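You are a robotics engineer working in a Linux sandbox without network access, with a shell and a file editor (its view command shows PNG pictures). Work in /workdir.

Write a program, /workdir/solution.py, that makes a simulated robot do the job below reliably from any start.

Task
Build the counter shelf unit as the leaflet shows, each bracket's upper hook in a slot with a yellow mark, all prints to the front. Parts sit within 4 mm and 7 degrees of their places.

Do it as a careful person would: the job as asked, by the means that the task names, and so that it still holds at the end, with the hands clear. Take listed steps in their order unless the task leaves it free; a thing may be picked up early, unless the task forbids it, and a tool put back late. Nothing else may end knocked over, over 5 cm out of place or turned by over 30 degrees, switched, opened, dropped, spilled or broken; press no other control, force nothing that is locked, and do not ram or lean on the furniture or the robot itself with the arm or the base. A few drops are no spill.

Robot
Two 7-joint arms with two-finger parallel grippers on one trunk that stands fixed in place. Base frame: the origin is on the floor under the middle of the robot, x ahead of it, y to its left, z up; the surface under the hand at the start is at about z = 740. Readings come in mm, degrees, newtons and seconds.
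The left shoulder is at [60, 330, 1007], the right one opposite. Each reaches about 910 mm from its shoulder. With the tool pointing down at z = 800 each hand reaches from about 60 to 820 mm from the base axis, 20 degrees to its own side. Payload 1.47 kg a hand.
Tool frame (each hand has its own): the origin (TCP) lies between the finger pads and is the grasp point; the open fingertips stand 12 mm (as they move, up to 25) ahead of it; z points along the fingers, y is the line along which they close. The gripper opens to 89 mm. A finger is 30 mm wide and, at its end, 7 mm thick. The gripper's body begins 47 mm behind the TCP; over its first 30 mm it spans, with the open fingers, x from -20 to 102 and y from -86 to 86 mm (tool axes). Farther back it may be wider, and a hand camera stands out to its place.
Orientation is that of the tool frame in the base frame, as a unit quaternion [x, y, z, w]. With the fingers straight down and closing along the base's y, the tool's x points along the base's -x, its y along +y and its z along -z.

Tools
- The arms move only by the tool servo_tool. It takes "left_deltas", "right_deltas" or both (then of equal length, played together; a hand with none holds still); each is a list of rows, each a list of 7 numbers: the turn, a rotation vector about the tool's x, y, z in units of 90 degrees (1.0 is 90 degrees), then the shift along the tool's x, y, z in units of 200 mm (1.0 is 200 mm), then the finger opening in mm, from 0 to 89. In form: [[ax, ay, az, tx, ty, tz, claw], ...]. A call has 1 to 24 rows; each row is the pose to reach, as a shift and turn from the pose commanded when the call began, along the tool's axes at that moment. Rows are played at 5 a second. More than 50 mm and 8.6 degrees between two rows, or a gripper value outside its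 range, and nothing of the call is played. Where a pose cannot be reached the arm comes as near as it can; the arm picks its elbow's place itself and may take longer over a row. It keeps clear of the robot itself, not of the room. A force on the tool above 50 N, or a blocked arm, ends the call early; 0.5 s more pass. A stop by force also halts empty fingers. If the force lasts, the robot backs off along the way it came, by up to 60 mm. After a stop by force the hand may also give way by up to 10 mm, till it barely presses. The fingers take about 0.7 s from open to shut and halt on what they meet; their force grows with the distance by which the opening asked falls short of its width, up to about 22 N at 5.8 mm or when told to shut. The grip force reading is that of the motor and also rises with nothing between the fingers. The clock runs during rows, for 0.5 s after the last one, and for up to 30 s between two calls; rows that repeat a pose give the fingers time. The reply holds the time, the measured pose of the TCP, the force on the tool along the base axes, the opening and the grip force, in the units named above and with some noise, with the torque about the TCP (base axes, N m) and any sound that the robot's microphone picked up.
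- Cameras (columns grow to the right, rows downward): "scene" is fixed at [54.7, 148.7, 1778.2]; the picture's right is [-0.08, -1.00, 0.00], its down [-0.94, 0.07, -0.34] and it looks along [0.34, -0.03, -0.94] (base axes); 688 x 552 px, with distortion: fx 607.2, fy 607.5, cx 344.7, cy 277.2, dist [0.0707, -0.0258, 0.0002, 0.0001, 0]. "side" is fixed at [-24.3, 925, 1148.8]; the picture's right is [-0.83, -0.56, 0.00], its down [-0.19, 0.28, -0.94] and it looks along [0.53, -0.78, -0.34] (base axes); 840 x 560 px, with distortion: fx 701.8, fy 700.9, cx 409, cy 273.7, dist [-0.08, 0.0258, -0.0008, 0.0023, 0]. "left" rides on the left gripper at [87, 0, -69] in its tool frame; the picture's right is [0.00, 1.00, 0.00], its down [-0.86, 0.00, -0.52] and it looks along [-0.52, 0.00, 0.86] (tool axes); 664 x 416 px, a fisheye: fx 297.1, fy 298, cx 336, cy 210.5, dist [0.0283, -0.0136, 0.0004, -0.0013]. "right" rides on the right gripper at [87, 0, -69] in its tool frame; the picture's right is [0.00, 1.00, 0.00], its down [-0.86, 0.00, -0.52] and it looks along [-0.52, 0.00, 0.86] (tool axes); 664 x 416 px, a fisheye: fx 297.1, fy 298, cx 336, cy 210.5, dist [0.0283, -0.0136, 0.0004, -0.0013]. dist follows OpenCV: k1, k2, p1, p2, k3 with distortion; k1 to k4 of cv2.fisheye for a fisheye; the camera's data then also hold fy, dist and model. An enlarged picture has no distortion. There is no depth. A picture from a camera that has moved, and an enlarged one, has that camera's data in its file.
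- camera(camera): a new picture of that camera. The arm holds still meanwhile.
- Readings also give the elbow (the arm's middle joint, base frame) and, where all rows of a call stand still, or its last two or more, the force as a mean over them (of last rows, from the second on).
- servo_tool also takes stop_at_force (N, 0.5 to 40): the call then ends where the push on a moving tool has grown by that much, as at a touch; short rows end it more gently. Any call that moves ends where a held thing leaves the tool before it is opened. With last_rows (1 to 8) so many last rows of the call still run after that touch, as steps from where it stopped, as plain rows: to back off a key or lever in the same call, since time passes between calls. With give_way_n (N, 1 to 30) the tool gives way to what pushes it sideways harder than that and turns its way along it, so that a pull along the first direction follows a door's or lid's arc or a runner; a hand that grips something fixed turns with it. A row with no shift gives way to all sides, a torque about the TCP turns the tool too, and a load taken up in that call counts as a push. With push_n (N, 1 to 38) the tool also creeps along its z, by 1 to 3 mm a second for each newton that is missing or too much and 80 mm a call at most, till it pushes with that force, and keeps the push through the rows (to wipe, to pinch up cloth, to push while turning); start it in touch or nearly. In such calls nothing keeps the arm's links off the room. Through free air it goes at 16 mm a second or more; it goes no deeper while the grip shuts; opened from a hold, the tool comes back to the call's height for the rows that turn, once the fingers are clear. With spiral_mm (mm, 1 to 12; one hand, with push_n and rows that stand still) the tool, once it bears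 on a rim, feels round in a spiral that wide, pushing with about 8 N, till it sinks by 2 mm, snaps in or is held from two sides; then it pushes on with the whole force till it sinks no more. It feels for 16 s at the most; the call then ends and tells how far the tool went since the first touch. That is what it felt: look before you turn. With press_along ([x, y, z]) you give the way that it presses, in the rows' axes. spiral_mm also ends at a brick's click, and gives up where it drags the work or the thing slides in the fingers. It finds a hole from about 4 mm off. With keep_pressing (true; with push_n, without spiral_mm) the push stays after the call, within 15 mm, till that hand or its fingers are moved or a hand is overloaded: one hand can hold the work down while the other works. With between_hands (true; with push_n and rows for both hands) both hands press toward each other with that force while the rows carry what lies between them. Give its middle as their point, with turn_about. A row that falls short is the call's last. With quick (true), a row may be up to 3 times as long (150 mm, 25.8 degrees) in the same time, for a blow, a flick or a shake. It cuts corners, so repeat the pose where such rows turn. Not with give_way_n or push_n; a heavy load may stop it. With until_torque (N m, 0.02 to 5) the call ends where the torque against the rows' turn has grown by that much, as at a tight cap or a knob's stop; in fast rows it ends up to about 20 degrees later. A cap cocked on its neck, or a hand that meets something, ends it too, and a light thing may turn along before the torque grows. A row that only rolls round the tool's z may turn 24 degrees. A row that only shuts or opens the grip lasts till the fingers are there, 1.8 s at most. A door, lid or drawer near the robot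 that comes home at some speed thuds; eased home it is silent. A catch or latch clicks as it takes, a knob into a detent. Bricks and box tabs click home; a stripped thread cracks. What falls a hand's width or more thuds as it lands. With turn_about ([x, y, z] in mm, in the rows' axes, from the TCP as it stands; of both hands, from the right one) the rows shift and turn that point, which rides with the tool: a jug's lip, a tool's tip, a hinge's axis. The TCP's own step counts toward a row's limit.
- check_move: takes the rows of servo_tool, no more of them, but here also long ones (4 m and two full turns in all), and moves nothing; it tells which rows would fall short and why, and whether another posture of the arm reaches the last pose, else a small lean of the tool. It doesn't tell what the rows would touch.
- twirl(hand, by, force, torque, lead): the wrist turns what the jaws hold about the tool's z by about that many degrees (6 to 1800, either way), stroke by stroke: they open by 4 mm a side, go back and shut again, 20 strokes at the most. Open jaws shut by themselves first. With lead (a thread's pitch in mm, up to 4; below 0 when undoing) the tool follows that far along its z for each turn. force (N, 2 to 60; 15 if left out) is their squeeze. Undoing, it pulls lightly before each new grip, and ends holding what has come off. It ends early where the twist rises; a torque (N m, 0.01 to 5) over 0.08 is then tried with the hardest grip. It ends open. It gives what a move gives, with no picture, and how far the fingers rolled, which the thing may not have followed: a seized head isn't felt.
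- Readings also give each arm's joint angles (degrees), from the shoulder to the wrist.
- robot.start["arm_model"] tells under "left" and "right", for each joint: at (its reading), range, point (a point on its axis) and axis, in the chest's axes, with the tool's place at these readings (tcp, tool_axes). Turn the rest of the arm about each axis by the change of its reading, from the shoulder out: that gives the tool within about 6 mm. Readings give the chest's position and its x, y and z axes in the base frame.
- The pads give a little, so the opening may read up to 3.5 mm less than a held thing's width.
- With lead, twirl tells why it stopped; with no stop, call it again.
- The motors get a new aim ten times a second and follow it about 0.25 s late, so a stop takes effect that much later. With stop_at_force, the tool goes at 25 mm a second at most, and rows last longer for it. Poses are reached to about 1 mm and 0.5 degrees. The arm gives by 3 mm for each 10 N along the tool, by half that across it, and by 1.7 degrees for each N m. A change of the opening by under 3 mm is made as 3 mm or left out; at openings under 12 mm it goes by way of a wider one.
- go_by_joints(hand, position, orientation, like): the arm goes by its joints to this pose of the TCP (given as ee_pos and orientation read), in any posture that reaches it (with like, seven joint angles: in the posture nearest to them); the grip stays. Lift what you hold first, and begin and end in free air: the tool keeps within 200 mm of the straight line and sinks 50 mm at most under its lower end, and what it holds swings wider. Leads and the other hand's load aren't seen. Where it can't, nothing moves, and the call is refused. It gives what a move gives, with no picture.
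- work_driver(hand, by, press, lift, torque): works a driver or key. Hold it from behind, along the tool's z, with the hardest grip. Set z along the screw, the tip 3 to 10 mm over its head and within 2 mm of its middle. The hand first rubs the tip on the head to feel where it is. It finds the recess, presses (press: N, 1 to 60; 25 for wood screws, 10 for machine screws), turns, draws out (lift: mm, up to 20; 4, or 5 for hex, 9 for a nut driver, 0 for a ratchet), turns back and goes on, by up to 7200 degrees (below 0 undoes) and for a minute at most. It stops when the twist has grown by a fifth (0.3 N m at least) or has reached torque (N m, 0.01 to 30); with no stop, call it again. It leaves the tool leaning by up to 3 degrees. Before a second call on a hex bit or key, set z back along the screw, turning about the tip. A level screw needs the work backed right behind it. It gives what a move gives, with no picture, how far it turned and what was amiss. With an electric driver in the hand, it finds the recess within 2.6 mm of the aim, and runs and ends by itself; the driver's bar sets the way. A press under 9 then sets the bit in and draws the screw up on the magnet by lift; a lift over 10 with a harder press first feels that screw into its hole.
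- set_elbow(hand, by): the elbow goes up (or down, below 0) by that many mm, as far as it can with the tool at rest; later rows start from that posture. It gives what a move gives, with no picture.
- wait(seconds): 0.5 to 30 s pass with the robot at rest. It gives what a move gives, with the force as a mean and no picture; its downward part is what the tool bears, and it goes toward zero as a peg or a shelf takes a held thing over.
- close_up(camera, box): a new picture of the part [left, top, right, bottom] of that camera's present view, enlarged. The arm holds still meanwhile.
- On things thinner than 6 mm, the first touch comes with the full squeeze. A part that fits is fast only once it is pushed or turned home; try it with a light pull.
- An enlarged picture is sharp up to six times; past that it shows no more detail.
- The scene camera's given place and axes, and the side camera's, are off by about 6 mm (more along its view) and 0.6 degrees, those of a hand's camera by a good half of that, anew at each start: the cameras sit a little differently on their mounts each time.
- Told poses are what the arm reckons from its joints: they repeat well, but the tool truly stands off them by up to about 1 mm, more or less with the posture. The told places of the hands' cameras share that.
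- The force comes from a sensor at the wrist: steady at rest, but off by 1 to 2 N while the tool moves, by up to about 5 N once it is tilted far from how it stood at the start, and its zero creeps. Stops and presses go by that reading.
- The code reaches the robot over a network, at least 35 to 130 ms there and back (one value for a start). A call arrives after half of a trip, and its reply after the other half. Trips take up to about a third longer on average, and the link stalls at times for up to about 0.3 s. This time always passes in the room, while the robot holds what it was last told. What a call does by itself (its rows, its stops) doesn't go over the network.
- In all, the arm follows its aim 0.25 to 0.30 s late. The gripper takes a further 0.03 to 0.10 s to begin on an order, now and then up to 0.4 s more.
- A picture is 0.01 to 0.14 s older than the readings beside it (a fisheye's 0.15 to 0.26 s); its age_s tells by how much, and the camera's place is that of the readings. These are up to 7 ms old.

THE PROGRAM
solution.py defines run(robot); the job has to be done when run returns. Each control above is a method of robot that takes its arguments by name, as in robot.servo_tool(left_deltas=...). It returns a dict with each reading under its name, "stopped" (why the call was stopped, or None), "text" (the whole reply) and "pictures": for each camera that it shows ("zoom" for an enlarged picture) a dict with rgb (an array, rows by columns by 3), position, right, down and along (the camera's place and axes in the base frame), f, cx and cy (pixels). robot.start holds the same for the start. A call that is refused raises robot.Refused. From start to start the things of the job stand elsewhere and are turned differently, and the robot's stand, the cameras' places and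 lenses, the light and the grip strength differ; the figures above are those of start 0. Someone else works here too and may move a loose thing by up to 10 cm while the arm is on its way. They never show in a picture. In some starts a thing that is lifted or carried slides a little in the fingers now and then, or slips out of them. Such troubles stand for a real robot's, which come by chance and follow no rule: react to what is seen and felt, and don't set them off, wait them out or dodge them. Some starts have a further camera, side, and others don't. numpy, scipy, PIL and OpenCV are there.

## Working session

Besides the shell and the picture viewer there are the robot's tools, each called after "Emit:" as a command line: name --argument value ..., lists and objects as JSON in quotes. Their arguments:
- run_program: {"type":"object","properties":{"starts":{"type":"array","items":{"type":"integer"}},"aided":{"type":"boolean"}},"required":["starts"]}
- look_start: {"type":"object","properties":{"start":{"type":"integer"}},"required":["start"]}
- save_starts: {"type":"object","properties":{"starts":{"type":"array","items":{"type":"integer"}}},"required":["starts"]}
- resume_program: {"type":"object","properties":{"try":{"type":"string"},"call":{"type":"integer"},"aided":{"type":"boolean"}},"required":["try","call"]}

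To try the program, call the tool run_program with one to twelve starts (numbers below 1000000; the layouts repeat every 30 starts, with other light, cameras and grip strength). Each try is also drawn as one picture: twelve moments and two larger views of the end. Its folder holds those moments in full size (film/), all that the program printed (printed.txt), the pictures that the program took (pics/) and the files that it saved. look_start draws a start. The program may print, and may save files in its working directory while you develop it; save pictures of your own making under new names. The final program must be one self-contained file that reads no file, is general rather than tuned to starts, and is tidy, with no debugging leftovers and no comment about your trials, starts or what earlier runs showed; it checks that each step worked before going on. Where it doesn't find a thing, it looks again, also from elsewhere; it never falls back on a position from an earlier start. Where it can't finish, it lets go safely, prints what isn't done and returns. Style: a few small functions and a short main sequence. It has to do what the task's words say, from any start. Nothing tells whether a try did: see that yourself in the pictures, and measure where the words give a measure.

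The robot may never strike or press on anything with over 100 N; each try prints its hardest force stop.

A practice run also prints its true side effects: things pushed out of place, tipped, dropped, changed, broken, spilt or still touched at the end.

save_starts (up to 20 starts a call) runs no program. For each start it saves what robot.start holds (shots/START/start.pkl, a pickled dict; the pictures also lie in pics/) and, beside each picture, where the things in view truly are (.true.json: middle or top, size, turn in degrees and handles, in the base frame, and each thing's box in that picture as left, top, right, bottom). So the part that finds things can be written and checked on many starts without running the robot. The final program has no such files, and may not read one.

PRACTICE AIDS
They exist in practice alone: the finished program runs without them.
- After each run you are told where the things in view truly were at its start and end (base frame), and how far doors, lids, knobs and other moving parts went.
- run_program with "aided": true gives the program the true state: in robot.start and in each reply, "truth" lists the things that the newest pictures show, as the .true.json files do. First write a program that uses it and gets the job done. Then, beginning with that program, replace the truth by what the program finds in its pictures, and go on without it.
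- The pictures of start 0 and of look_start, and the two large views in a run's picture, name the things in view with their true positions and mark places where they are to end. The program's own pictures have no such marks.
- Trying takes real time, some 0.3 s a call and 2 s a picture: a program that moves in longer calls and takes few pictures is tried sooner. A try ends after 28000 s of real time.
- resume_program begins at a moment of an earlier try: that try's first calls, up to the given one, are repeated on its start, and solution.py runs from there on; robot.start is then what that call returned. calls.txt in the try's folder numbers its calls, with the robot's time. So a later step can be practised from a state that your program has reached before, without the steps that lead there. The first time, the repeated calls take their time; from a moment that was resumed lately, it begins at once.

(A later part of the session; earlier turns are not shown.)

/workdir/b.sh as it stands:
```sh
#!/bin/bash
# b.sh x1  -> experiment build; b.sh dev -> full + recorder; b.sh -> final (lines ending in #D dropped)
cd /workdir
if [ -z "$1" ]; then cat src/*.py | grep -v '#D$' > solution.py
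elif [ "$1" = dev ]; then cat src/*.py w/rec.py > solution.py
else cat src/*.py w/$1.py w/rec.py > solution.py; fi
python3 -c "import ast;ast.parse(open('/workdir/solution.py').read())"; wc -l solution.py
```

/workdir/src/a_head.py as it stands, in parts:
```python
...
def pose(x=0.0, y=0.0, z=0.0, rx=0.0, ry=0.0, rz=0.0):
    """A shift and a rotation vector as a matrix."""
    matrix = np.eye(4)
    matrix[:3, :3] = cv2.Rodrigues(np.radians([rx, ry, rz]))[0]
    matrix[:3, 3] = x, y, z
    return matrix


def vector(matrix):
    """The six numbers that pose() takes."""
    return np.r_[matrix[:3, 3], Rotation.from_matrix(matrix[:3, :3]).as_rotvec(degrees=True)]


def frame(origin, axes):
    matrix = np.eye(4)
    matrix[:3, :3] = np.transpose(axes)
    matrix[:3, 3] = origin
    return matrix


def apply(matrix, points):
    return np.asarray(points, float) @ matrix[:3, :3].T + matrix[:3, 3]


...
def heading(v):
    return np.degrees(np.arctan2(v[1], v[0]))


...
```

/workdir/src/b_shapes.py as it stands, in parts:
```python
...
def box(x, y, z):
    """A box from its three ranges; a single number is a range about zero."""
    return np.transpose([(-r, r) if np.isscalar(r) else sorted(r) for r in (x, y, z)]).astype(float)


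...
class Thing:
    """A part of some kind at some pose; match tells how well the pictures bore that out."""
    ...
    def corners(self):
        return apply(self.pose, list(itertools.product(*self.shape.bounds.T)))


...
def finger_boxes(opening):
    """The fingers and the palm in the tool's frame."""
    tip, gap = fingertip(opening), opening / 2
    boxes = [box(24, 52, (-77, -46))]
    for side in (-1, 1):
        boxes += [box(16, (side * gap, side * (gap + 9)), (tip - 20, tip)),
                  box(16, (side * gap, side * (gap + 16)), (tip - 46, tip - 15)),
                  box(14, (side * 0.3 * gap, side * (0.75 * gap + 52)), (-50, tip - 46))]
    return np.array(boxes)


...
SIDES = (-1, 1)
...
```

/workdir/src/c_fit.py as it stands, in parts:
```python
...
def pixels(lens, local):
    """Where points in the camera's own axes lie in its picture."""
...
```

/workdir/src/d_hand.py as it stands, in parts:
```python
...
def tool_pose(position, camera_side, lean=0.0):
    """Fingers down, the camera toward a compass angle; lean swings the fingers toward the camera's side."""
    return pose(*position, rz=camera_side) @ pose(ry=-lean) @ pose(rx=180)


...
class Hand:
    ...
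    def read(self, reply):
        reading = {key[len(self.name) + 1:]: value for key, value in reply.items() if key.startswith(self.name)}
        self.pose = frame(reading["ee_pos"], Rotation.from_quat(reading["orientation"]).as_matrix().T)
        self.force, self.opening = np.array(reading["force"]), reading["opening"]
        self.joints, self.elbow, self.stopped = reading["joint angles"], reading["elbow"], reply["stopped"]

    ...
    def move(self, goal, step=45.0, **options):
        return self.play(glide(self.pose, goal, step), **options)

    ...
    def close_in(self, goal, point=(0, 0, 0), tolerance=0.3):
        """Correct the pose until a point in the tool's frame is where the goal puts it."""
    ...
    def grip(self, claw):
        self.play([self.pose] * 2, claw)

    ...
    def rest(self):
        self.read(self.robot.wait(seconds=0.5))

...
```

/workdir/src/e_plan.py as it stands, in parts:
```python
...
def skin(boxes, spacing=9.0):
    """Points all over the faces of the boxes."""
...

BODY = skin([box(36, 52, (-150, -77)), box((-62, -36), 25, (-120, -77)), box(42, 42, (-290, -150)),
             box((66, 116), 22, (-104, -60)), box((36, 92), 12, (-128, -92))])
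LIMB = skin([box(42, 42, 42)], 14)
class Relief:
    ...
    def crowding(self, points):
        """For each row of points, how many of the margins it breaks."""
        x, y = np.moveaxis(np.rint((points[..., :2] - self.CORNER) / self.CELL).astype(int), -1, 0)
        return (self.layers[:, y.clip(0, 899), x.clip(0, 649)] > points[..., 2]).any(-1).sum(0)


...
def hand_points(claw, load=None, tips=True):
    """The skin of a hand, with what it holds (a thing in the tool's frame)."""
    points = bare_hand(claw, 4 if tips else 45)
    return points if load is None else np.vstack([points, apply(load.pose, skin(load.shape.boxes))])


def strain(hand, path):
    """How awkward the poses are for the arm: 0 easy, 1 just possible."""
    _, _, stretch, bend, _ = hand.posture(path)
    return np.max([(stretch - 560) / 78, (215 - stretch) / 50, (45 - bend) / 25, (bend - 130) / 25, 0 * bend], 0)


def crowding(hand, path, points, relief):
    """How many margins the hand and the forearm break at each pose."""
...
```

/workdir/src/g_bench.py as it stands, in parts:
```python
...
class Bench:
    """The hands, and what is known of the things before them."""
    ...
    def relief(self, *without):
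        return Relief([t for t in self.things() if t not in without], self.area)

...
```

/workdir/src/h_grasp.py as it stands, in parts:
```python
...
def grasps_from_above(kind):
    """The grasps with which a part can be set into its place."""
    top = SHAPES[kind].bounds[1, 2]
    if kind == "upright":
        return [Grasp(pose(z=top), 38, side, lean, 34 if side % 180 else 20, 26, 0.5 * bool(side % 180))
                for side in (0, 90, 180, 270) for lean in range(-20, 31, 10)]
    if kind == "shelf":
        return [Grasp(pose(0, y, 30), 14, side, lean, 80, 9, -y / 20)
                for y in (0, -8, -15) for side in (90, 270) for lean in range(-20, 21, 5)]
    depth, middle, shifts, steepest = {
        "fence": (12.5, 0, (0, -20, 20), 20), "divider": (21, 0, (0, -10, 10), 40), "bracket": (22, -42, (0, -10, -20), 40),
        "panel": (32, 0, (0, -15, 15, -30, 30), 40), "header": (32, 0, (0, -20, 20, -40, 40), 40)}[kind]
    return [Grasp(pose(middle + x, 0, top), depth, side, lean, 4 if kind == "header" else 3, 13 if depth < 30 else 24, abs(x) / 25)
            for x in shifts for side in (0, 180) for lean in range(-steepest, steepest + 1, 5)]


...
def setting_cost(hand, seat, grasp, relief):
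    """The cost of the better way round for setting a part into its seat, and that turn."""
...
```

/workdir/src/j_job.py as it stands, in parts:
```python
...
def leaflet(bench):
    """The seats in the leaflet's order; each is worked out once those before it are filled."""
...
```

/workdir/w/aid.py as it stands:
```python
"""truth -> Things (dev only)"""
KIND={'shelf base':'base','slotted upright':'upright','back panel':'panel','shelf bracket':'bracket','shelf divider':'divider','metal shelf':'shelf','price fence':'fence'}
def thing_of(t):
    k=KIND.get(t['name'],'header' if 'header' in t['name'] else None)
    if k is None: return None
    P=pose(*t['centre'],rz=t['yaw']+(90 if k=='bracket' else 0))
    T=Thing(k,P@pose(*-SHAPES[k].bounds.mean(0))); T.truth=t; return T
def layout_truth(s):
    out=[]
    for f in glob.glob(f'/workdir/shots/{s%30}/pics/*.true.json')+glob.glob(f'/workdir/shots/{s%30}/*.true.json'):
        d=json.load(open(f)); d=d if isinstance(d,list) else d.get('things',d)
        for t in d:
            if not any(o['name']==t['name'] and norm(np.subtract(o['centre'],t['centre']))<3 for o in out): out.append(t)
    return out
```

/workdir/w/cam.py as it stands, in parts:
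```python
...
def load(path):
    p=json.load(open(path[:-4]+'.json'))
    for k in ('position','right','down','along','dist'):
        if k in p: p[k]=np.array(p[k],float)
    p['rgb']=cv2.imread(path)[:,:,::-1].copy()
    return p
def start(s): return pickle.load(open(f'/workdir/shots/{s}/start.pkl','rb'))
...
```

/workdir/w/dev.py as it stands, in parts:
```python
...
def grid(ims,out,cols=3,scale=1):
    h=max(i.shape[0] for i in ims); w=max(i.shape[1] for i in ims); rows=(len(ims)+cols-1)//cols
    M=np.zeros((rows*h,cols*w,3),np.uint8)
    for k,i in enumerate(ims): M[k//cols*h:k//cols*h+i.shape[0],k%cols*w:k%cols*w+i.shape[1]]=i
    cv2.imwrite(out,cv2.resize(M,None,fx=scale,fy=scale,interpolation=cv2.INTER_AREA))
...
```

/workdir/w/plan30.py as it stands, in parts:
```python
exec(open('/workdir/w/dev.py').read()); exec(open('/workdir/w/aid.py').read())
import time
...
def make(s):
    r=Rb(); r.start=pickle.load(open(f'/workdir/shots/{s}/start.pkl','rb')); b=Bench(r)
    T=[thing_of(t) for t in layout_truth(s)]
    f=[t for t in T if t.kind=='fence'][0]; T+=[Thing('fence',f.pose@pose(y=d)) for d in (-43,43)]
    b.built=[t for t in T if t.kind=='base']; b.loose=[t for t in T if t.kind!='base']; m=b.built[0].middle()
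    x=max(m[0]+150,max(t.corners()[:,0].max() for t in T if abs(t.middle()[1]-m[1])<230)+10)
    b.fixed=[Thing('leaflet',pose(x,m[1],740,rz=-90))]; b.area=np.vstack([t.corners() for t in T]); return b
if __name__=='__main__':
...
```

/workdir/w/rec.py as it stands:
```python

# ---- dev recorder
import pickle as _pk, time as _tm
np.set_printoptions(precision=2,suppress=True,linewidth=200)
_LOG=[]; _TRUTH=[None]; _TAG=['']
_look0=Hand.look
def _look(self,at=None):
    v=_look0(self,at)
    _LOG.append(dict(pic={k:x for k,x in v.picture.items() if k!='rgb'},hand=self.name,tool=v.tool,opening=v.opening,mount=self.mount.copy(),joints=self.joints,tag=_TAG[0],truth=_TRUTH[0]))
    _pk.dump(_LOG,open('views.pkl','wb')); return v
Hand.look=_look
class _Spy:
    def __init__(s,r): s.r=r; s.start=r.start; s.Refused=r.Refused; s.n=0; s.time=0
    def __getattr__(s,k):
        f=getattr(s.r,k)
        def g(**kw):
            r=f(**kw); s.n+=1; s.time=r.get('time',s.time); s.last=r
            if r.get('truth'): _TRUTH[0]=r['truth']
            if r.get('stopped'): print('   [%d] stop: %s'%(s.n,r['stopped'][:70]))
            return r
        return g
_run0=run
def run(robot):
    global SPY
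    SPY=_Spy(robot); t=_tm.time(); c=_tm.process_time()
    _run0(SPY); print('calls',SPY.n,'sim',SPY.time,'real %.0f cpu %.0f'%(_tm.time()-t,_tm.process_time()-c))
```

View /workdir/start0/pics/000_side.png

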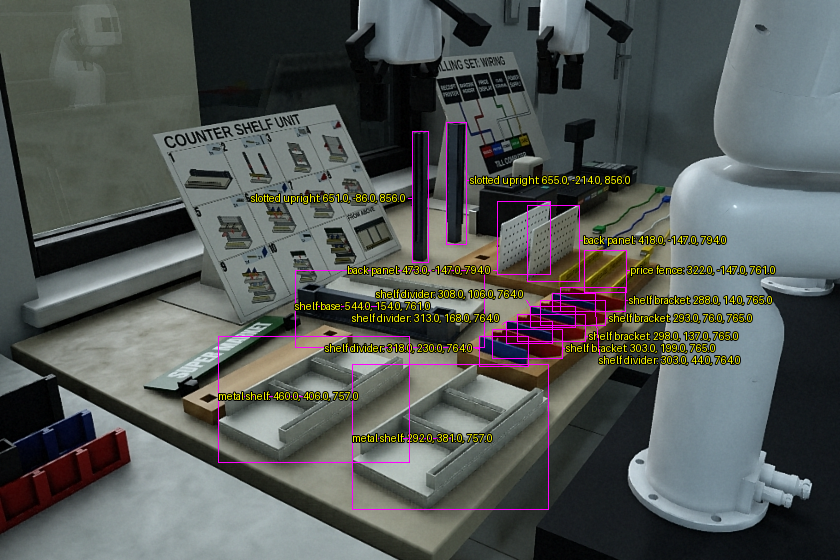

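View /workdir/start0/pics/000_scene.png

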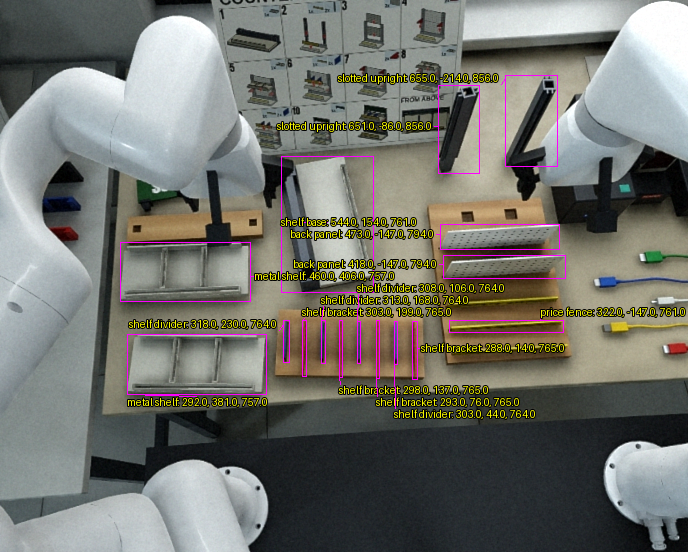

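```bash
cd /workdir; cat > w/x5.py <<'EOF'
def run(robot):
    b=Bench(robot); L,R=b.hands
    S=robot.start['pictures']['side']; C=frame(S['position'],[S[k] for k in('right','down','along')])
    p=np.array([430.,330,1060]); az=heading(p-C[:3,3]); out=[]
    for side,claws in ((az,(89,46,27,16,0)),(az+90,(16,))):
        L.move(tool_pose(p,side)); L.close_in(tool_pose(p,side))
        for c in claws:
            L.grip(c); L.grip(c); L.rest()
            for lo,hi,w in (((-40,80,70),) if c not in(16,89) else ((-40,80,70),(-40,320,130))):
                pts=np.array([p+[dx,dy,dz] for dx in(-w*.7,w*.7) for dy in (-w*.7,w*.7) for dz in(lo,hi)])
                uv=pixels(S,apply(inv(C),pts)); bx=[int(v) for v in(*np.clip(uv.min(0),0,None),*uv.max(0))]
                z=robot.close_up(camera='side',box=bx)['pictures']['zoom']
                out.append((L.pose,L.opening,{k:v for k,v in z.items()}))
    _pk.dump(out,open('grip.pkl','wb'))
EOF
./b.sh x5
```

```text
1033 solution.py
```

Emit:
run_program --starts '[0]'

```text
start 0: the program ran to its end; ended at 37 s after 40 calls; force stops 0; side effects: none; picture: runs/017_start0/film.png
truly, at the start (base frame, mm): shelf base middle [544.0, 154.0, 761.0], turned 8.0 degrees; slotted upright middle [651.0, -86.0, 856.0], turned 101.0 degrees; back panel middle [418.0, -147.0, 794.0], turned -90.0 degrees; slotted upright middle [655.0, -214.0, 856.0], turned -4.0 degrees; back panel middle [473.0, -147.0, 794.0], turned -90.0 degrees; shelf bracket middle [303.0, 199.0, 765.0], turned -95.0 degrees; shelf divider middle [318.0, 230.0, 764.0], turned -5.0 degrees; shelf bracket middle [298.0, 137.0, 765.0], turned -95.0 degrees; shelf divider middle [313.0, 168.0, 764.0], turned -5.0 degrees;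 metal shelf middle [292.0, 381.0, 757.0], turned -94.0 degrees; price fence middle [322.0, -147.0, 761.0], turned -90.0 degrees; shelf bracket middle [293.0, 76.0, 765.0], turned -95.0 degrees; shelf divider middle [308.0, 106.0, 764.0], turned -5.0 degrees; shelf bracket middle [288.0, 14.0, 765.0], turned -95.0 degrees; shelf divider middle [303.0, 44.0, 764.0], turned -5.0 degrees; metal shelf middle [460.0, 406.0, 757.0], turned -91.0 degrees
truly, at the end (base frame, mm): shelf base middle [544.0, 154.0, 761.0], turned 8.0 degrees; slotted upright middle [651.0, -86.0, 856.0], turned 101.0 degrees; back panel middle [418.0, -147.0, 794.0], turned -90.0 degrees; slotted upright middle [655.0, -214.0, 856.0], turned -4.0 degrees; back panel middle [473.0, -147.0, 794.0], turned -90.0 degrees; shelf bracket middle [303.0, 199.0, 765.0], turned -95.0 degrees; shelf divider middle [318.0, 230.0, 764.0], turned -5.0 degrees; shelf bracket middle [298.0, 137.0, 765.0], turned -95.0 degrees; shelf divider middle [313.0, 168.0, 764.0], turned -5.0 degrees; metal shelf middle [292.0, 381.0, 757.0], turned -94.0 degrees; price fence middle [322.0, -147.0, 761.0], turned -90.0 degrees; shelf bracket middle [293.0, 76.0, 765.0], turned -95.0 degrees; shelf divider middle [308.0, 106.0, 764.0], turned -5.0 degrees; shelf bracket middle [288.0, 14.0, 765.0], turned -95.0 degrees; shelf divider middle [303.0, 44.0, 764.0], turned -5.0 degrees; metal shelf middle [460.0, 406.0, 757.0], turned -91.0 degrees
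calls 40 sim 36.9 real 25 cpu 0
```

```bash
cd /workdir; cat > w/g1.py <<'EOF'
exec(open('/workdir/w/dev.py').read())
L=pickle.load(open('runs/017_start0/grip.pkl','rb')); ims=[]
for tool,op,z in L:
    C=frame(z['position'],[z[k] for k in('right','down','along')])
    im=z['rgb'][:,:,::-1].astype(float); im=(255*(im/255)**(1/2.2)).astype(np.uint8).copy()
    pr=lambda P:pixels(z,apply(inv(C),apply(tool,P)))
    # grid of 10 mm in the tool plane facing the camera
    ax=1 if abs(C[:3,2]@tool[:3,1])<0.5 else 0
    def P(a,h): 
        v=[0,0,h]; v[ax]=a; return v
    for h in range(-300,41,20):
        uv=pr([P(-120,h),P(120,h)]).astype(int); cv2.line(im,tuple(uv[0]),tuple(uv[1]),(0,255,0) if h else (0,0,255),1); cv2.putText(im,str(h),(5,int(pr([P(0,h)])[0,1])),0,.45,(0,255,255),1)
    for a in range(-120,121,20):
        uv=pr([P(a,-300),P(a,40)]).astype(int); cv2.line(im,tuple(uv[0]),tuple(uv[1]),(0,255,0) if a else (0,0,255),1)
    cv2.putText(im,'%.1f'%op,(60,20),0,.7,(0,255,255),2)
    ims.append(im); print(im.shape,op)
grid([ims[i] for i in(0,2,3,4)],'pics/g1.png',2,1)
grid([ims[i] for i in(1,5,7,8)],'pics/g2.png',2,1)
EOF
python3 w/g1.py
```

```text
(564, 840, 3) 88.8
(564, 840, 3) 88.8
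(564, 840, 3) 46.5
(564, 840, 3) 27.1
(564, 840, 3) 16.5
(564, 840, 3) 16.5
(564, 840, 3) 0.0
(564, 840, 3) 15.8
(564, 840, 3) 15.8
```

View /workdir/pics/g1.png

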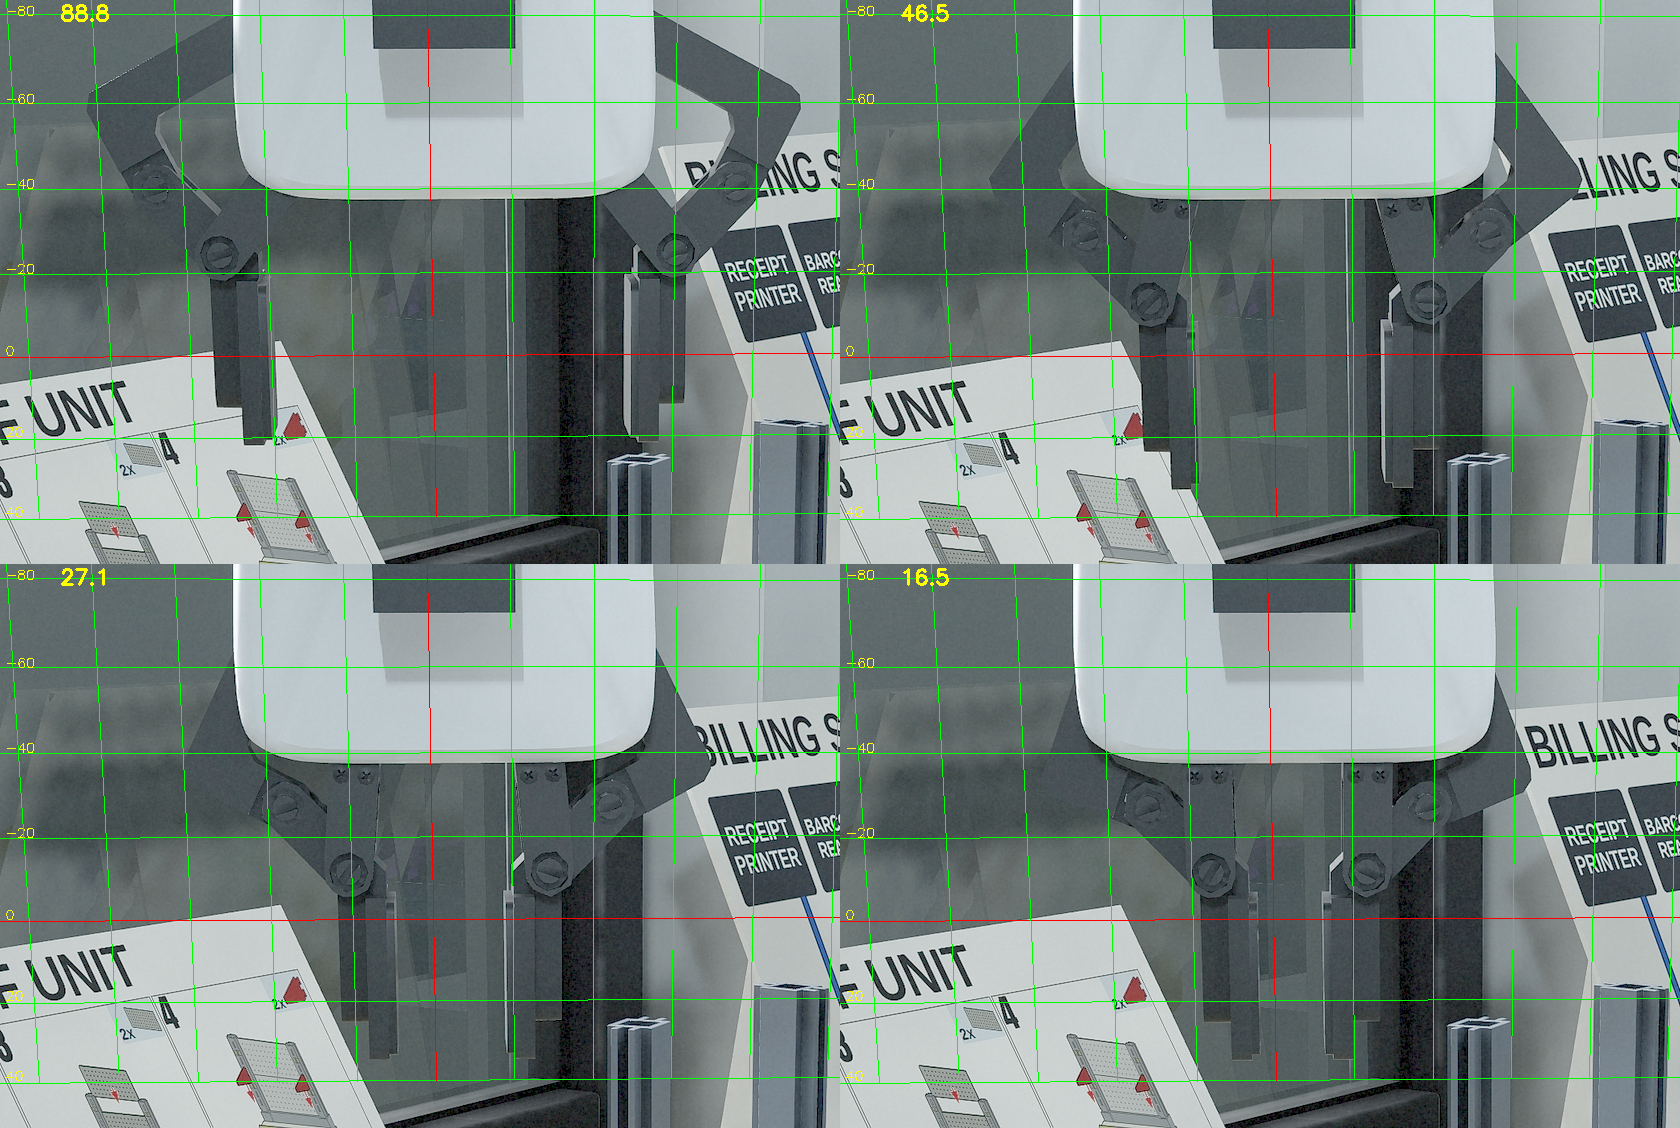

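View /workdir/pics/g2.png

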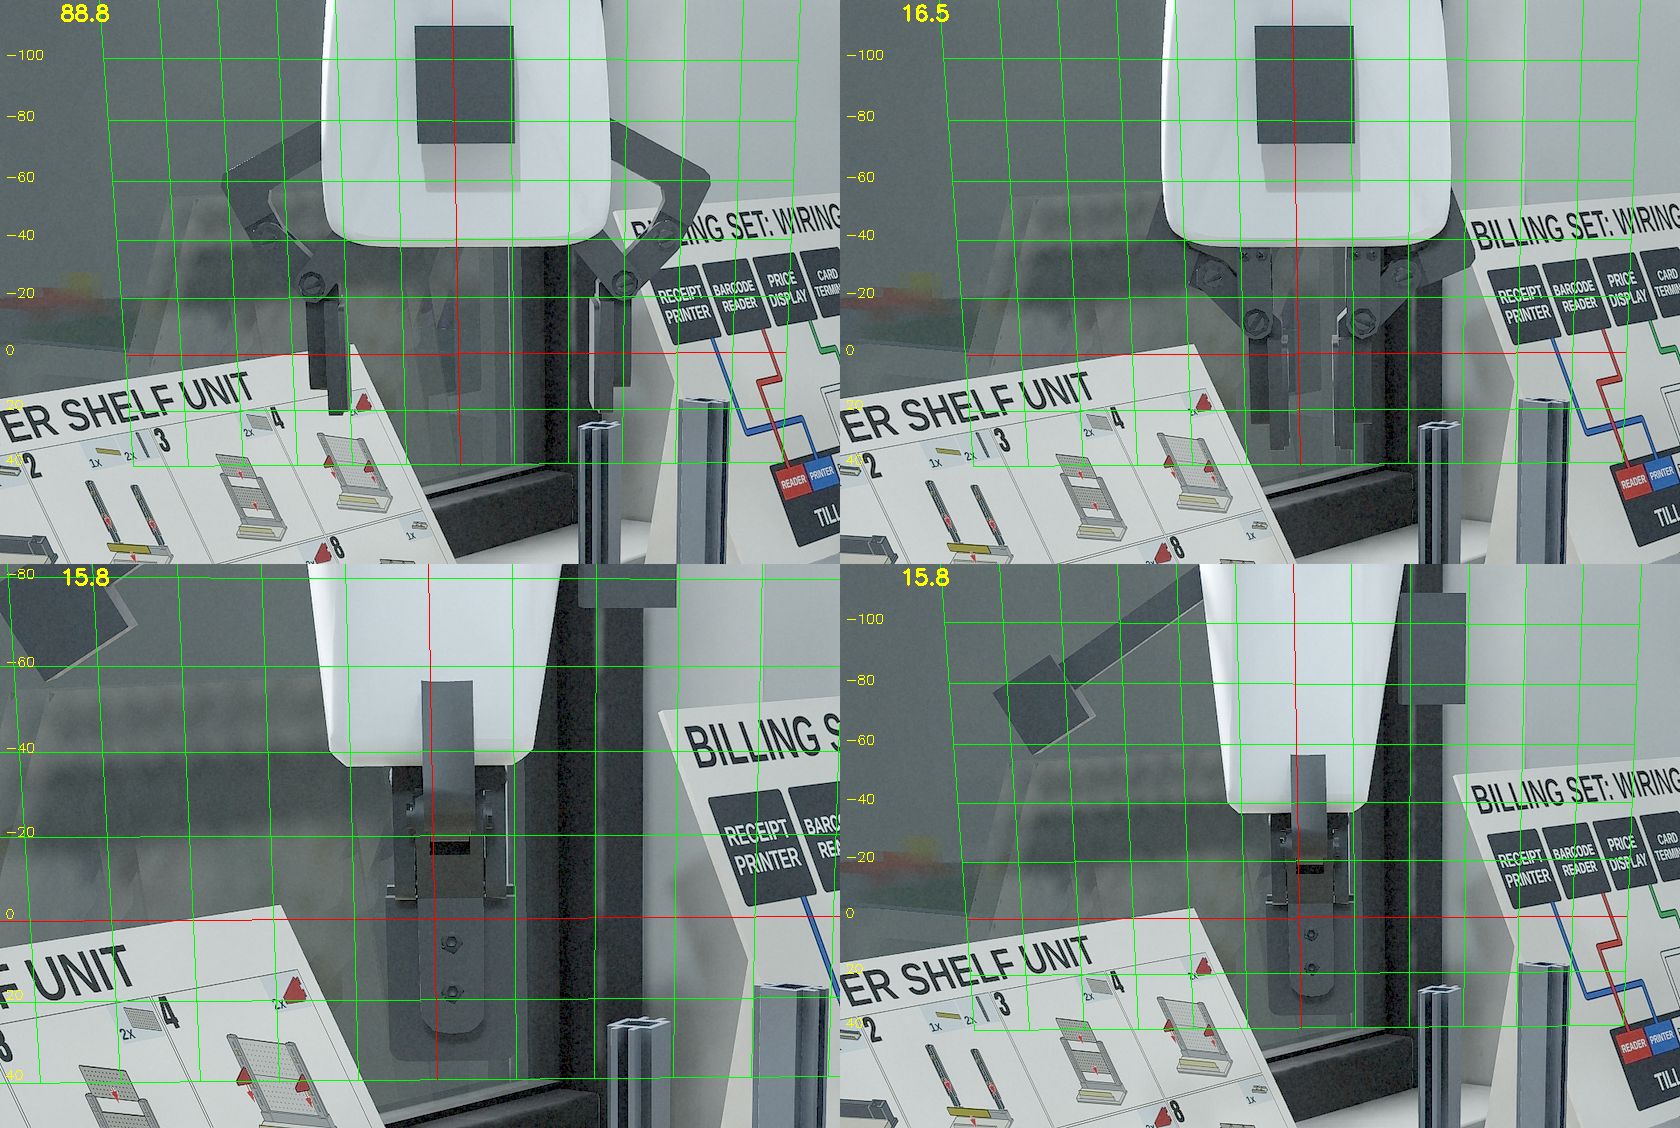

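```bash
cd /workdir; python3 - <<'EOF'
import re
def sub(f,a,b):
    s=open(f).read(); assert a in s,(f,a); open(f,'w').write(s.replace(a,b))
sub('src/b_shapes.py','''    boxes = [box(24, 52, (-77, -46))]
    for side in (-1, 1):
        boxes += [box(16, (side * gap, side * (gap + 9)), (tip - 20, tip)),
                  box(16, (side * gap, side * (gap + 16)), (tip - 46, tip - 15)),
                  box(14, (side * 0.3 * gap, side * (0.75 * gap + 52)), (-50, tip - 46))]
    return np.array(boxes)
''','''    links = [(15.5, gap, 7.5, (tip - 40, tip)), (8, gap, 14, (tip - 40, tip - 9)), (15, gap, 19, (tip - 50, tip - 39)),
             (13, 0.6 * gap, 0.4 * gap + 32, (-47, tip - 48)), (7, gap, 59 - 0.38 * gap, (-75, tip - 57))]
    return np.array([box(27, 51, (-77, -46))]
                    + [box(x, (s * y, s * (y + thick)), z) for x, y, thick, z in links for s in SIDES])
''')
sub('src/e_plan.py','''BODY = skin([box(36, 52, (-150, -77)), box((-62, -36), 25, (-120, -77)), box(42, 42, (-290, -150)),
             box((66, 116), 22, (-104, -60)), box((36, 92), 12, (-128, -92))])''','''BODY = skin([box(34, 51, (-150, -77)), box((-59, -34), 18, (-119, -79)), box(42, 42, (-290, -150)),
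             box((73, 103), 22, (-80, -65)), box((73, 110), 22, (-99, -77)), box((34, 85), 12, (-125, -90))])''')
sub('src/h_grasp.py','''"bracket": (22, -42, (0, -10, -20), 40),
        "panel": (32, 0, (0, -15, 15, -30, 30), 40)''','''"bracket": (22, -42, (0, -10, -20), 40),
        "panel": (26, 0, (0, -20, 20, -40, 40), 40)''')
sub('src/h_grasp.py','13 if depth < 30 else 24','13 if depth < 25 else 24')
EOF
(python3 w/plan30.py 0,1,2,3,4,5,6,7,8,9,10,11,12,13,14 > pics/p1.txt &  python3 w/plan30.py 15,16,17,18,19,20,21,22,23,24,25,26,27,28,29 > pics/p2.txt; wait); cat pics/p1.txt pics/p2.txt
```

```text
0 8  fL0 uR1 uL2 pL4 pL0 [lower left bracket set ['0', '0']] [lower right bracket set ['0', '2']] sL3 fL0 dL1 dL1 bR0 bL1 sL1 fL0 dL1 dL1 hdr['0', '0'] 13s
1 -180  fL0 uL1 uR1 pL5 pL0 [lower left bracket set ['0', 'inf']] [lower right bracket set ['0', 'inf']] sL3 fL0 dL1 dL1 bL1 bL1 sL1 fL0 dL1 dL1 hdr['0', '0'] 11s
2 -92  fL0 uL0 uL1 pL3 pL0 [lower left bracket set ['1', '1']] [lower right bracket set ['1', '0']] sL4 fL0 dL1 dR1 bL1 bR0 sL1 fL2 dL1 dL1 hdr['0', '0'] 12s
3 -6  fL1 uL0 uL2 pL4 pL0 [lower left bracket set ['0', '0']] [lower right bracket set ['inf', '0']] sL3 fL0 dR0 dL1 bR0 bL3 sL1 fL0 dL0 dL1 hdr['0', '0'] 13s
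4 -88  fL0 uL1 uR2 pL5 pL0 [lower left bracket set ['1', '0']] [lower right bracket set ['0', '0']] sL4 fL0 dR0 dR0 bL0 bR0 sL1 [upper fence set ['0', '0']] dL0 dR0 hdr['0', '0'] 14s
5 -88  fL0 uL0 uL1 pL3 pL0 [lower left bracket set ['1', '0']] [lower right bracket set ['0', '0']] sL3 fL0 dL1 dR0 bL1 bR0 sL1 fL1 dL1 dR1 hdr['0', '0'] 14s
6 -94  fL0 uL4 uR2 pL5 pL2 [lower left bracket set ['1', '3']] [lower right bracket set ['0', '0']] sL3 fL0 dL1 dL1 bL1 bR1 sL1 fL2 dL1 dL1 hdr['0', '1'] 9s
7 6  fL0 uR1 uL2 pL5 pL0 [lower left bracket set ['0', '0']] [lower right bracket set ['0', '1']] sL1 fL0 dR1 dL1 bR0 bL1 sL0 fR1 dL1 dL1 hdr['0', '0'] 14s
8 -87  fL0 uR1 uR0 pL3 pL1 [lower left bracket set ['0', '0']] [lower right bracket set ['0', '0']] sL3 fL0 dR0 dR1 bL1 bR1 sL1 fL0 dL0 dR0 hdr['0', '0'] 15s
9 -89  fL0 uL0 uR0 pL3 pL0 [lower left bracket set ['0', '0']] [lower right bracket set ['0', '0']] sL1 fL0 dR0 dR0 bL1 bR1 sL1 fL0 dR0 dR0 hdr['0', '0'] 16s
10 -82  fL0 uL0 uR0 pR4 pL0 bR1 bR3 sL3 fL0 dR0 dR0 bL0 bL1 sL1 fL0 dL0 dR0 hdr['0', '0'] 14s
11 -90  fR1 uL0 uR1 pL4 pL0 [lower left bracket set ['1', '0']] [lower right bracket set ['0', '0']] sL3 fL0 dL1 dR0 bL1 bR0 sL1 fL2 dL0 dR0 hdr['0', '0'] 14s
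12 -90  fL0 uL0 uR1 pL4 pL0 [lower left bracket set ['1', '0']] [lower right bracket set ['0', '0']] sL3 fL0 dL1 dR0 bL1 bR0 sL1 [upper fence set ['0', '0']] dL1 dR0 hdr['0', '0'] 15s
13 3  fL1 uL0 uL1 pL5 pL0 [lower left bracket set ['0', '0']] [lower right bracket set ['1', '0']] sL4 fL0 dR0 dR1 bR1 bL1 sL1 fL0 dR0 dL0 hdr['0', '0'] 16s
14 -92  fL0 uL1 uR1 pL4 pL1 [lower left bracket set ['1', '0']] [lower right bracket set ['0', '0']] sL3 fL0 dR0 dR0 bL1 bR1 sL1 [upper fence set ['0', '0']] dL0 dR0 hdr['0', '0'] 15s
15 -89  fL0 uL0 uR0 pL4 pL0 bR3 bR3 sL3 fL0 dL1 dR0 bL1 bR0 sL1 fL2 dL0 dR0 hdr['0', '0'] 13s
16 -102  fL0 uL0 uR1 pL4 pL0 [lower left bracket set ['1', '1']] [lower right bracket set ['0', '0']] sL4 fL0 dL1 dR0 bL1 bR1 sL1 fL2 dL1 dL1 hdr['0', '0'] 13s
17 -85  fL0 uL1 uR1 pL5 pL0 [lower left bracket set ['1', '0']] [lower right bracket set ['0', '0']] sL2 fL0 dR1 dR0 bL1 bR0 sL1 fL0 dL0 dR0 hdr['0', '0'] 14s
18 -35  fL0 uL2 uL2 pL4 pL0 [lower left bracket set ['0', '1']] [lower right bracket set ['0', '0']] sL2 fL0 dL1 dL1 bL1 bL2 sL0 fL0 dL0 dL1 hdr['0', 'inf'] 12s
19 -82  fL0 uL0 uR1 pL5 pL0 [lower left bracket set ['0', '0']] [lower right bracket set ['0', '0']] sL3 fL0 dR1 dR0 bL1 bR0 sL1 fL2 dL1 dR0 hdr['0', '0'] 14s
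20 -86  fL0 uL0 uR1 pL3 pL0 [lower left bracket set ['1', '0']] [lower right bracket set ['0', '0']] sL4 fL0 dR1 dR0 bL1 bR1 sL1 fL2 dL0 dR0 hdr['0', '0'] 15s
21 -179  fL0 uL1 uR0 pR5 pL0 [lower left bracket set ['0', 'inf']] [lower right bracket set ['0', '0']] sL4 fL0 dL1 dR0 bL1 bR1 sL1 fL0 dL1 dR1 hdr['0', '0'] 13s
22 62  fL0 uL1 uL1 pL3 pL0 [lower left bracket set ['0', '0']] [lower right bracket set ['2', 'inf']] sL3 fL0 dL1 dL1 bR1 bL1 sL1 fL1 dL0 dL1 hdr['0', '0'] 10s
23 -76  fL0 [left upright set ['0', '1']] [right upright set ['0', '0']] pL5 pL1 bR4 [lower right bracket set ['0', '1']] sL4 fL0 dL0 dL1 bL0 bR1 sL1 fL0 dL0 dR1 hdr['0', 'inf'] 12s
24 -89  fL0 uL1 uR1 pL4 pL0 bL5 bR3 sL4 fL0 dL1 dR1 bL1 bR0 sL1 fL2 dL0 dR1 hdr['0', '0'] 13s
25 -179  fL0 uL1 uR1 pL6 pL0 [lower left bracket set ['0', 'inf']] [lower right bracket set ['0', '3']] sL2 fL0 dL1 dL1 bL3 bL1 sL0 fL0 dL1 dL1 hdr['0', '0'] 10s
26 20  fL0 uL0 uR4 pL4 pL1 [lower left bracket set ['0', '0']] [lower right bracket set ['0', '4']] sL3 fL0 dR0 dL1 bL1 bL1 sL1 fL0 dL1 dL1 hdr['0', '0'] 14s
27 -90  fL0 uL0 uL1 pL3 pL0 [lower left bracket set ['1', '2']] [lower right bracket set ['0', '0']] sL2 fL0 dL1 dR1 bL1 bR0 sL1 fL3 dL1 dL1 hdr['0', '0'] 11s
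28 -83  fL0 uL3 [right upright set ['2', '2']] [lower panel set ['inf', 'inf']] [upper panel set ['inf', 'inf']] [lower left bracket set ['1', '1']] [lower right bracket set ['0', '0']] sL2 fL1 dL1 dL1 bL1 bR3 sL4 fL2 dL1 dL2 hdr['inf', 'inf'] 8s
29 -87  fL0 uL1 uR0 pL4 pL0 [lower left bracket set ['1', '0']] [lower right bracket set ['0', '0']] sL3 fL0 dR1 dR0 bL1 bR0 sL1 fL2 dL0 dR0 hdr['0', '0'] 16s
```

```bash
cd /workdir; cat > w/p1.py <<'EOF'
__name__='x'
exec(open('/workdir/w/plan30.py').read())
b=make(2); base=b.built[0]
it=leaflet(b)
for seat in it:
    if seat.kind=='bracket': break
    seat.part=Thing(seat.kind,seat.pose()); b.built.append(seat.part)
parts=[t for t in b.loose if t.kind=='bracket']
print([vector(t.pose) for t in parts])
r=b.relief()
for g in grasps_from_above('bracket'):
    v=vector(g.pose)
    sc=[setting_cost(h,seat,g,r)[0] for h in b.hands]
    if min(sc)==np.inf: continue
    out=[]
    for p in parts[:2]:
        rr=b.relief(p); tool=p.pose@g.pose
        for h in b.hands:
            out.append((round(strain(h,tool)[0],1),crowding(h,tool,hand_points(g.claw),rr)[0]))
    print(g.pose[:3,3].round(),g.pose[:3,0].round(2),np.round(sc,1),[(float(a),int(c)) for a,c in out])
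EOF
python3 w/p1.py
```

```text
[array([351.15, 296.26, 785.9 ,   0.  ,   0.  ,  -4.  ]), array([346.15, 235.26, 785.9 ,   0.  ,   0.  ,  -4.  ]), array([342.15, 173.26, 785.9 ,   0.  ,   0.  ,  -4.  ]), array([338.15, 111.26, 785.9 ,   0.  ,   0.  ,  -4.  ])]
[-57.   0.   7.] [0.82 0.   0.57] [inf 3.7] [(1.5, 3), (0.2, 3), (1.8, 3), (0.0, 3)]
[-58.   0.   7.] [0.77 0.   0.64] [inf 1.9] [(1.5, 3), (0.2, 3), (1.9, 3), (0.0, 3)]
[-58.  -0.   7.] [-0.77  0.   -0.64] [inf 1.7] [(1.5, 3), (0.2, 3), (1.9, 3), (0.0, 3)]
[-57.  -0.   7.] [-0.82  0.   -0.57] [inf 2.2] [(1.5, 3), (0.2, 3), (1.8, 3), (0.0, 3)]
[-55.  -0.   8.] [-0.87  0.   -0.5 ] [inf 2.9] [(2.4, 3), (0.2, 3), (1.9, 3), (0.0, 3)]
[-49.  -0.   6.] [-0.97  0.   -0.26] [3.5 inf] [(2.1, 3), (0.3, 3), (1.9, 3), (0.0, 3)]
[-65.   0.   8.] [0.87 0.   0.5 ] [inf 4.1] [(3.2, 3), (0.2, 3), (2.3, 3), (0.0, 3)]
[-67.   0.   7.] [0.82 0.   0.57] [inf 2.1] [(1.5, 3), (0.2, 3), (2.0, 3), (0.0, 3)]
[-68.   0.   7.] [0.77 0.   0.64] [inf 1.4] [(1.7, 3), (0.2, 3), (2.2, 3), (0.0, 3)]
[-68.  -0.   7.] [-0.77  0.   -0.64] [inf 1.4] [(1.7, 3), (0.2, 3), (2.2, 3), (0.0, 3)]
[-67.  -0.   7.] [-0.82  0.   -0.57] [inf 1.9] [(1.5, 3), (0.2, 3), (2.0, 3), (0.0, 3)]
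[-65.  -0.   8.] [-0.87  0.   -0.5 ] [inf 2.6] [(3.2, 3), (0.2, 3), (2.3, 3), (0.0, 3)]
[-59.  -0.   6.] [-0.97  0.   -0.26] [3.5 inf] [(2.3, 3), (0.3, 3), (2.1, 3), (0.0, 3)]
[-56.  -0.   6.] [-0.98  0.   -0.17] [1.9 inf] [(1.9, 3), (0.3, 3), (1.6, 3), (0.0, 3)]
[-75.   0.   8.] [0.87 0.   0.5 ] [inf 2.4] [(3.1, 3), (0.2, 3), (2.5, 3), (0.0, 3)]
[-77.   0.   7.] [0.82 0.   0.57] [inf 1.6] [(1.8, 3), (0.2, 3), (2.3, 3), (0.0, 3)]
[-78.   0.   7.] [0.77 0.   0.64] [inf 1.2] [(1.9, 3), (0.2, 3), (2.5, 3), (0.0, 3)]
[-78.  -0.   7.] [-0.77  0.   -0.64] [inf 1.2] [(1.9, 3), (0.2, 3), (2.5, 3), (0.0, 3)]
[-77.  -0.   7.] [-0.82  0.   -0.57] [inf 1.6] [(1.8, 3), (0.2, 3), (2.3, 3), (0.0, 3)]
[-75.  -0.   8.] [-0.87  0.   -0.5 ] [inf 2.2] [(3.1, 3), (0.2, 3), (2.5, 3), (0.0, 3)]
[-69.  -0.   6.] [-0.97  0.   -0.26] [3.3 inf] [(2.5, 3), (0.3, 3), (2.2, 3), (0.0, 3)]
[-66.  -0.   6.] [-0.98  0.   -0.17] [1.9 inf] [(2.1, 3), (0.3, 3), (1.8, 3), (0.0, 3)]
[-64.  -0.   5.] [-1.    0.   -0.09] [1.3 inf] [(1.6, 3), (0.4, 3), (1.4, 3), (0.0, 3)]
```

```bash
cd /workdir; python3 - <<'EOF'
def sub(f,a,b):
    s=open(f).read(); assert a in s,(f,a); open(f,'w').write(s.replace(a,b))
sub('w/plan30.py','b.area=np.vstack([t.corners() for t in T])','b.area=np.vstack([t.corners() for t in T]+[[(0,-400,0),(0,400,0)]])')
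EOF
cat >> w/p1.py <<'EOF'
g=[g for g in grasps_from_above('bracket') if abs(g.pose[0,3]+68)<1 and g.pose[2,0]>0.6][0]
p=parts[1]; rr=b.relief(p); P=hand_points(g.claw); W=apply(p.pose@g.pose,P); c=rr.crowding(W[:,None]); print(P[c==3][:20],W[c==3][:20])
EOF
python3 w/p1.py | tail -50
```

```text
[array([351.15, 296.26, 785.9 ,   0.  ,   0.  ,  -4.  ]), array([346.15, 235.26, 785.9 ,   0.  ,   0.  ,  -4.  ]), array([342.15, 173.26, 785.9 ,   0.  ,   0.  ,  -4.  ]), array([338.15, 111.26, 785.9 ,   0.  ,   0.  ,  -4.  ])]
[-57.   0.   7.] [0.82 0.   0.57] [inf 3.7] [(1.5, 2), (0.2, 2), (1.8, 2), (0.0, 2)]
[-58.   0.   7.] [0.77 0.   0.64] [inf 1.9] [(1.5, 2), (0.2, 2), (1.9, 2), (0.0, 2)]
[-58.  -0.   7.] [-0.77  0.   -0.64] [inf 1.7] [(1.5, 2), (0.2, 2), (1.9, 2), (0.0, 2)]
[-57.  -0.   7.] [-0.82  0.   -0.57] [inf 2.2] [(1.5, 2), (0.2, 2), (1.8, 2), (0.0, 2)]
[-55.  -0.   8.] [-0.87  0.   -0.5 ] [inf 2.9] [(2.4, 2), (0.2, 2), (1.9, 2), (0.0, 2)]
[-49.  -0.   6.] [-0.97  0.   -0.26] [3.5 inf] [(2.1, 2), (0.3, 2), (1.9, 2), (0.0, 2)]
[-65.   0.   8.] [0.87 0.   0.5 ] [inf 4.1] [(3.2, 2), (0.2, 2), (2.3, 2), (0.0, 2)]
[-67.   0.   7.] [0.82 0.   0.57] [inf 2.1] [(1.5, 2), (0.2, 2), (2.0, 2), (0.0, 2)]
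[-68.   0.   7.] [0.77 0.   0.64] [inf 1.4] [(1.7, 2), (0.2, 2), (2.2, 2), (0.0, 2)]
[-68.  -0.   7.] [-0.77  0.   -0.64] [inf 1.4] [(1.7, 2), (0.2, 2), (2.2, 2), (0.0, 2)]
[-67.  -0.   7.] [-0.82  0.   -0.57] [inf 1.9] [(1.5, 2), (0.2, 2), (2.0, 2), (0.0, 2)]
[-65.  -0.   8.] [-0.87  0.   -0.5 ] [inf 2.6] [(3.2, 2), (0.2, 2), (2.3, 2), (0.0, 2)]
[-59.  -0.   6.] [-0.97  0.   -0.26] [3.5 inf] [(2.3, 2), (0.3, 2), (2.1, 2), (0.0, 2)]
[-56.  -0.   6.] [-0.98  0.   -0.17] [1.9 inf] [(1.9, 2), (0.3, 2), (1.6, 2), (0.0, 2)]
[-75.   0.   8.] [0.87 0.   0.5 ] [inf 2.4] [(3.1, 2), (0.2, 2), (2.5, 2), (0.0, 2)]
[-77.   0.   7.] [0.82 0.   0.57] [inf 1.6] [(1.8, 2), (0.2, 2), (2.3, 2), (0.0, 2)]
[-78.   0.   7.] [0.77 0.   0.64] [inf 1.2] [(1.9, 2), (0.2, 2), (2.5, 2), (0.0, 2)]
[-78.  -0.   7.] [-0.77  0.   -0.64] [inf 1.2] [(1.9, 2), (0.2, 2), (2.5, 2), (0.0, 2)]
[-77.  -0.   7.] [-0.82  0.   -0.57] [inf 1.6] [(1.8, 2), (0.2, 2), (2.3, 2), (0.0, 2)]
[-75.  -0.   8.] [-0.87  0.   -0.5 ] [inf 2.2] [(3.1, 2), (0.2, 2), (2.5, 2), (0.0, 2)]
[-69.  -0.   6.] [-0.97  0.   -0.26] [3.3 inf] [(2.5, 2), (0.3, 2), (2.2, 2), (0.0, 2)]
[-66.  -0.   6.] [-0.98  0.   -0.17] [1.9 inf] [(2.1, 2), (0.3, 2), (1.8, 2), (0.0, 2)]
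[-64.  -0.   5.] [-1.    0.   -0.09] [1.3 inf] [(1.6, 2), (0.4, 2), (1.4, 2), (0.0, 2)]
[] []
```

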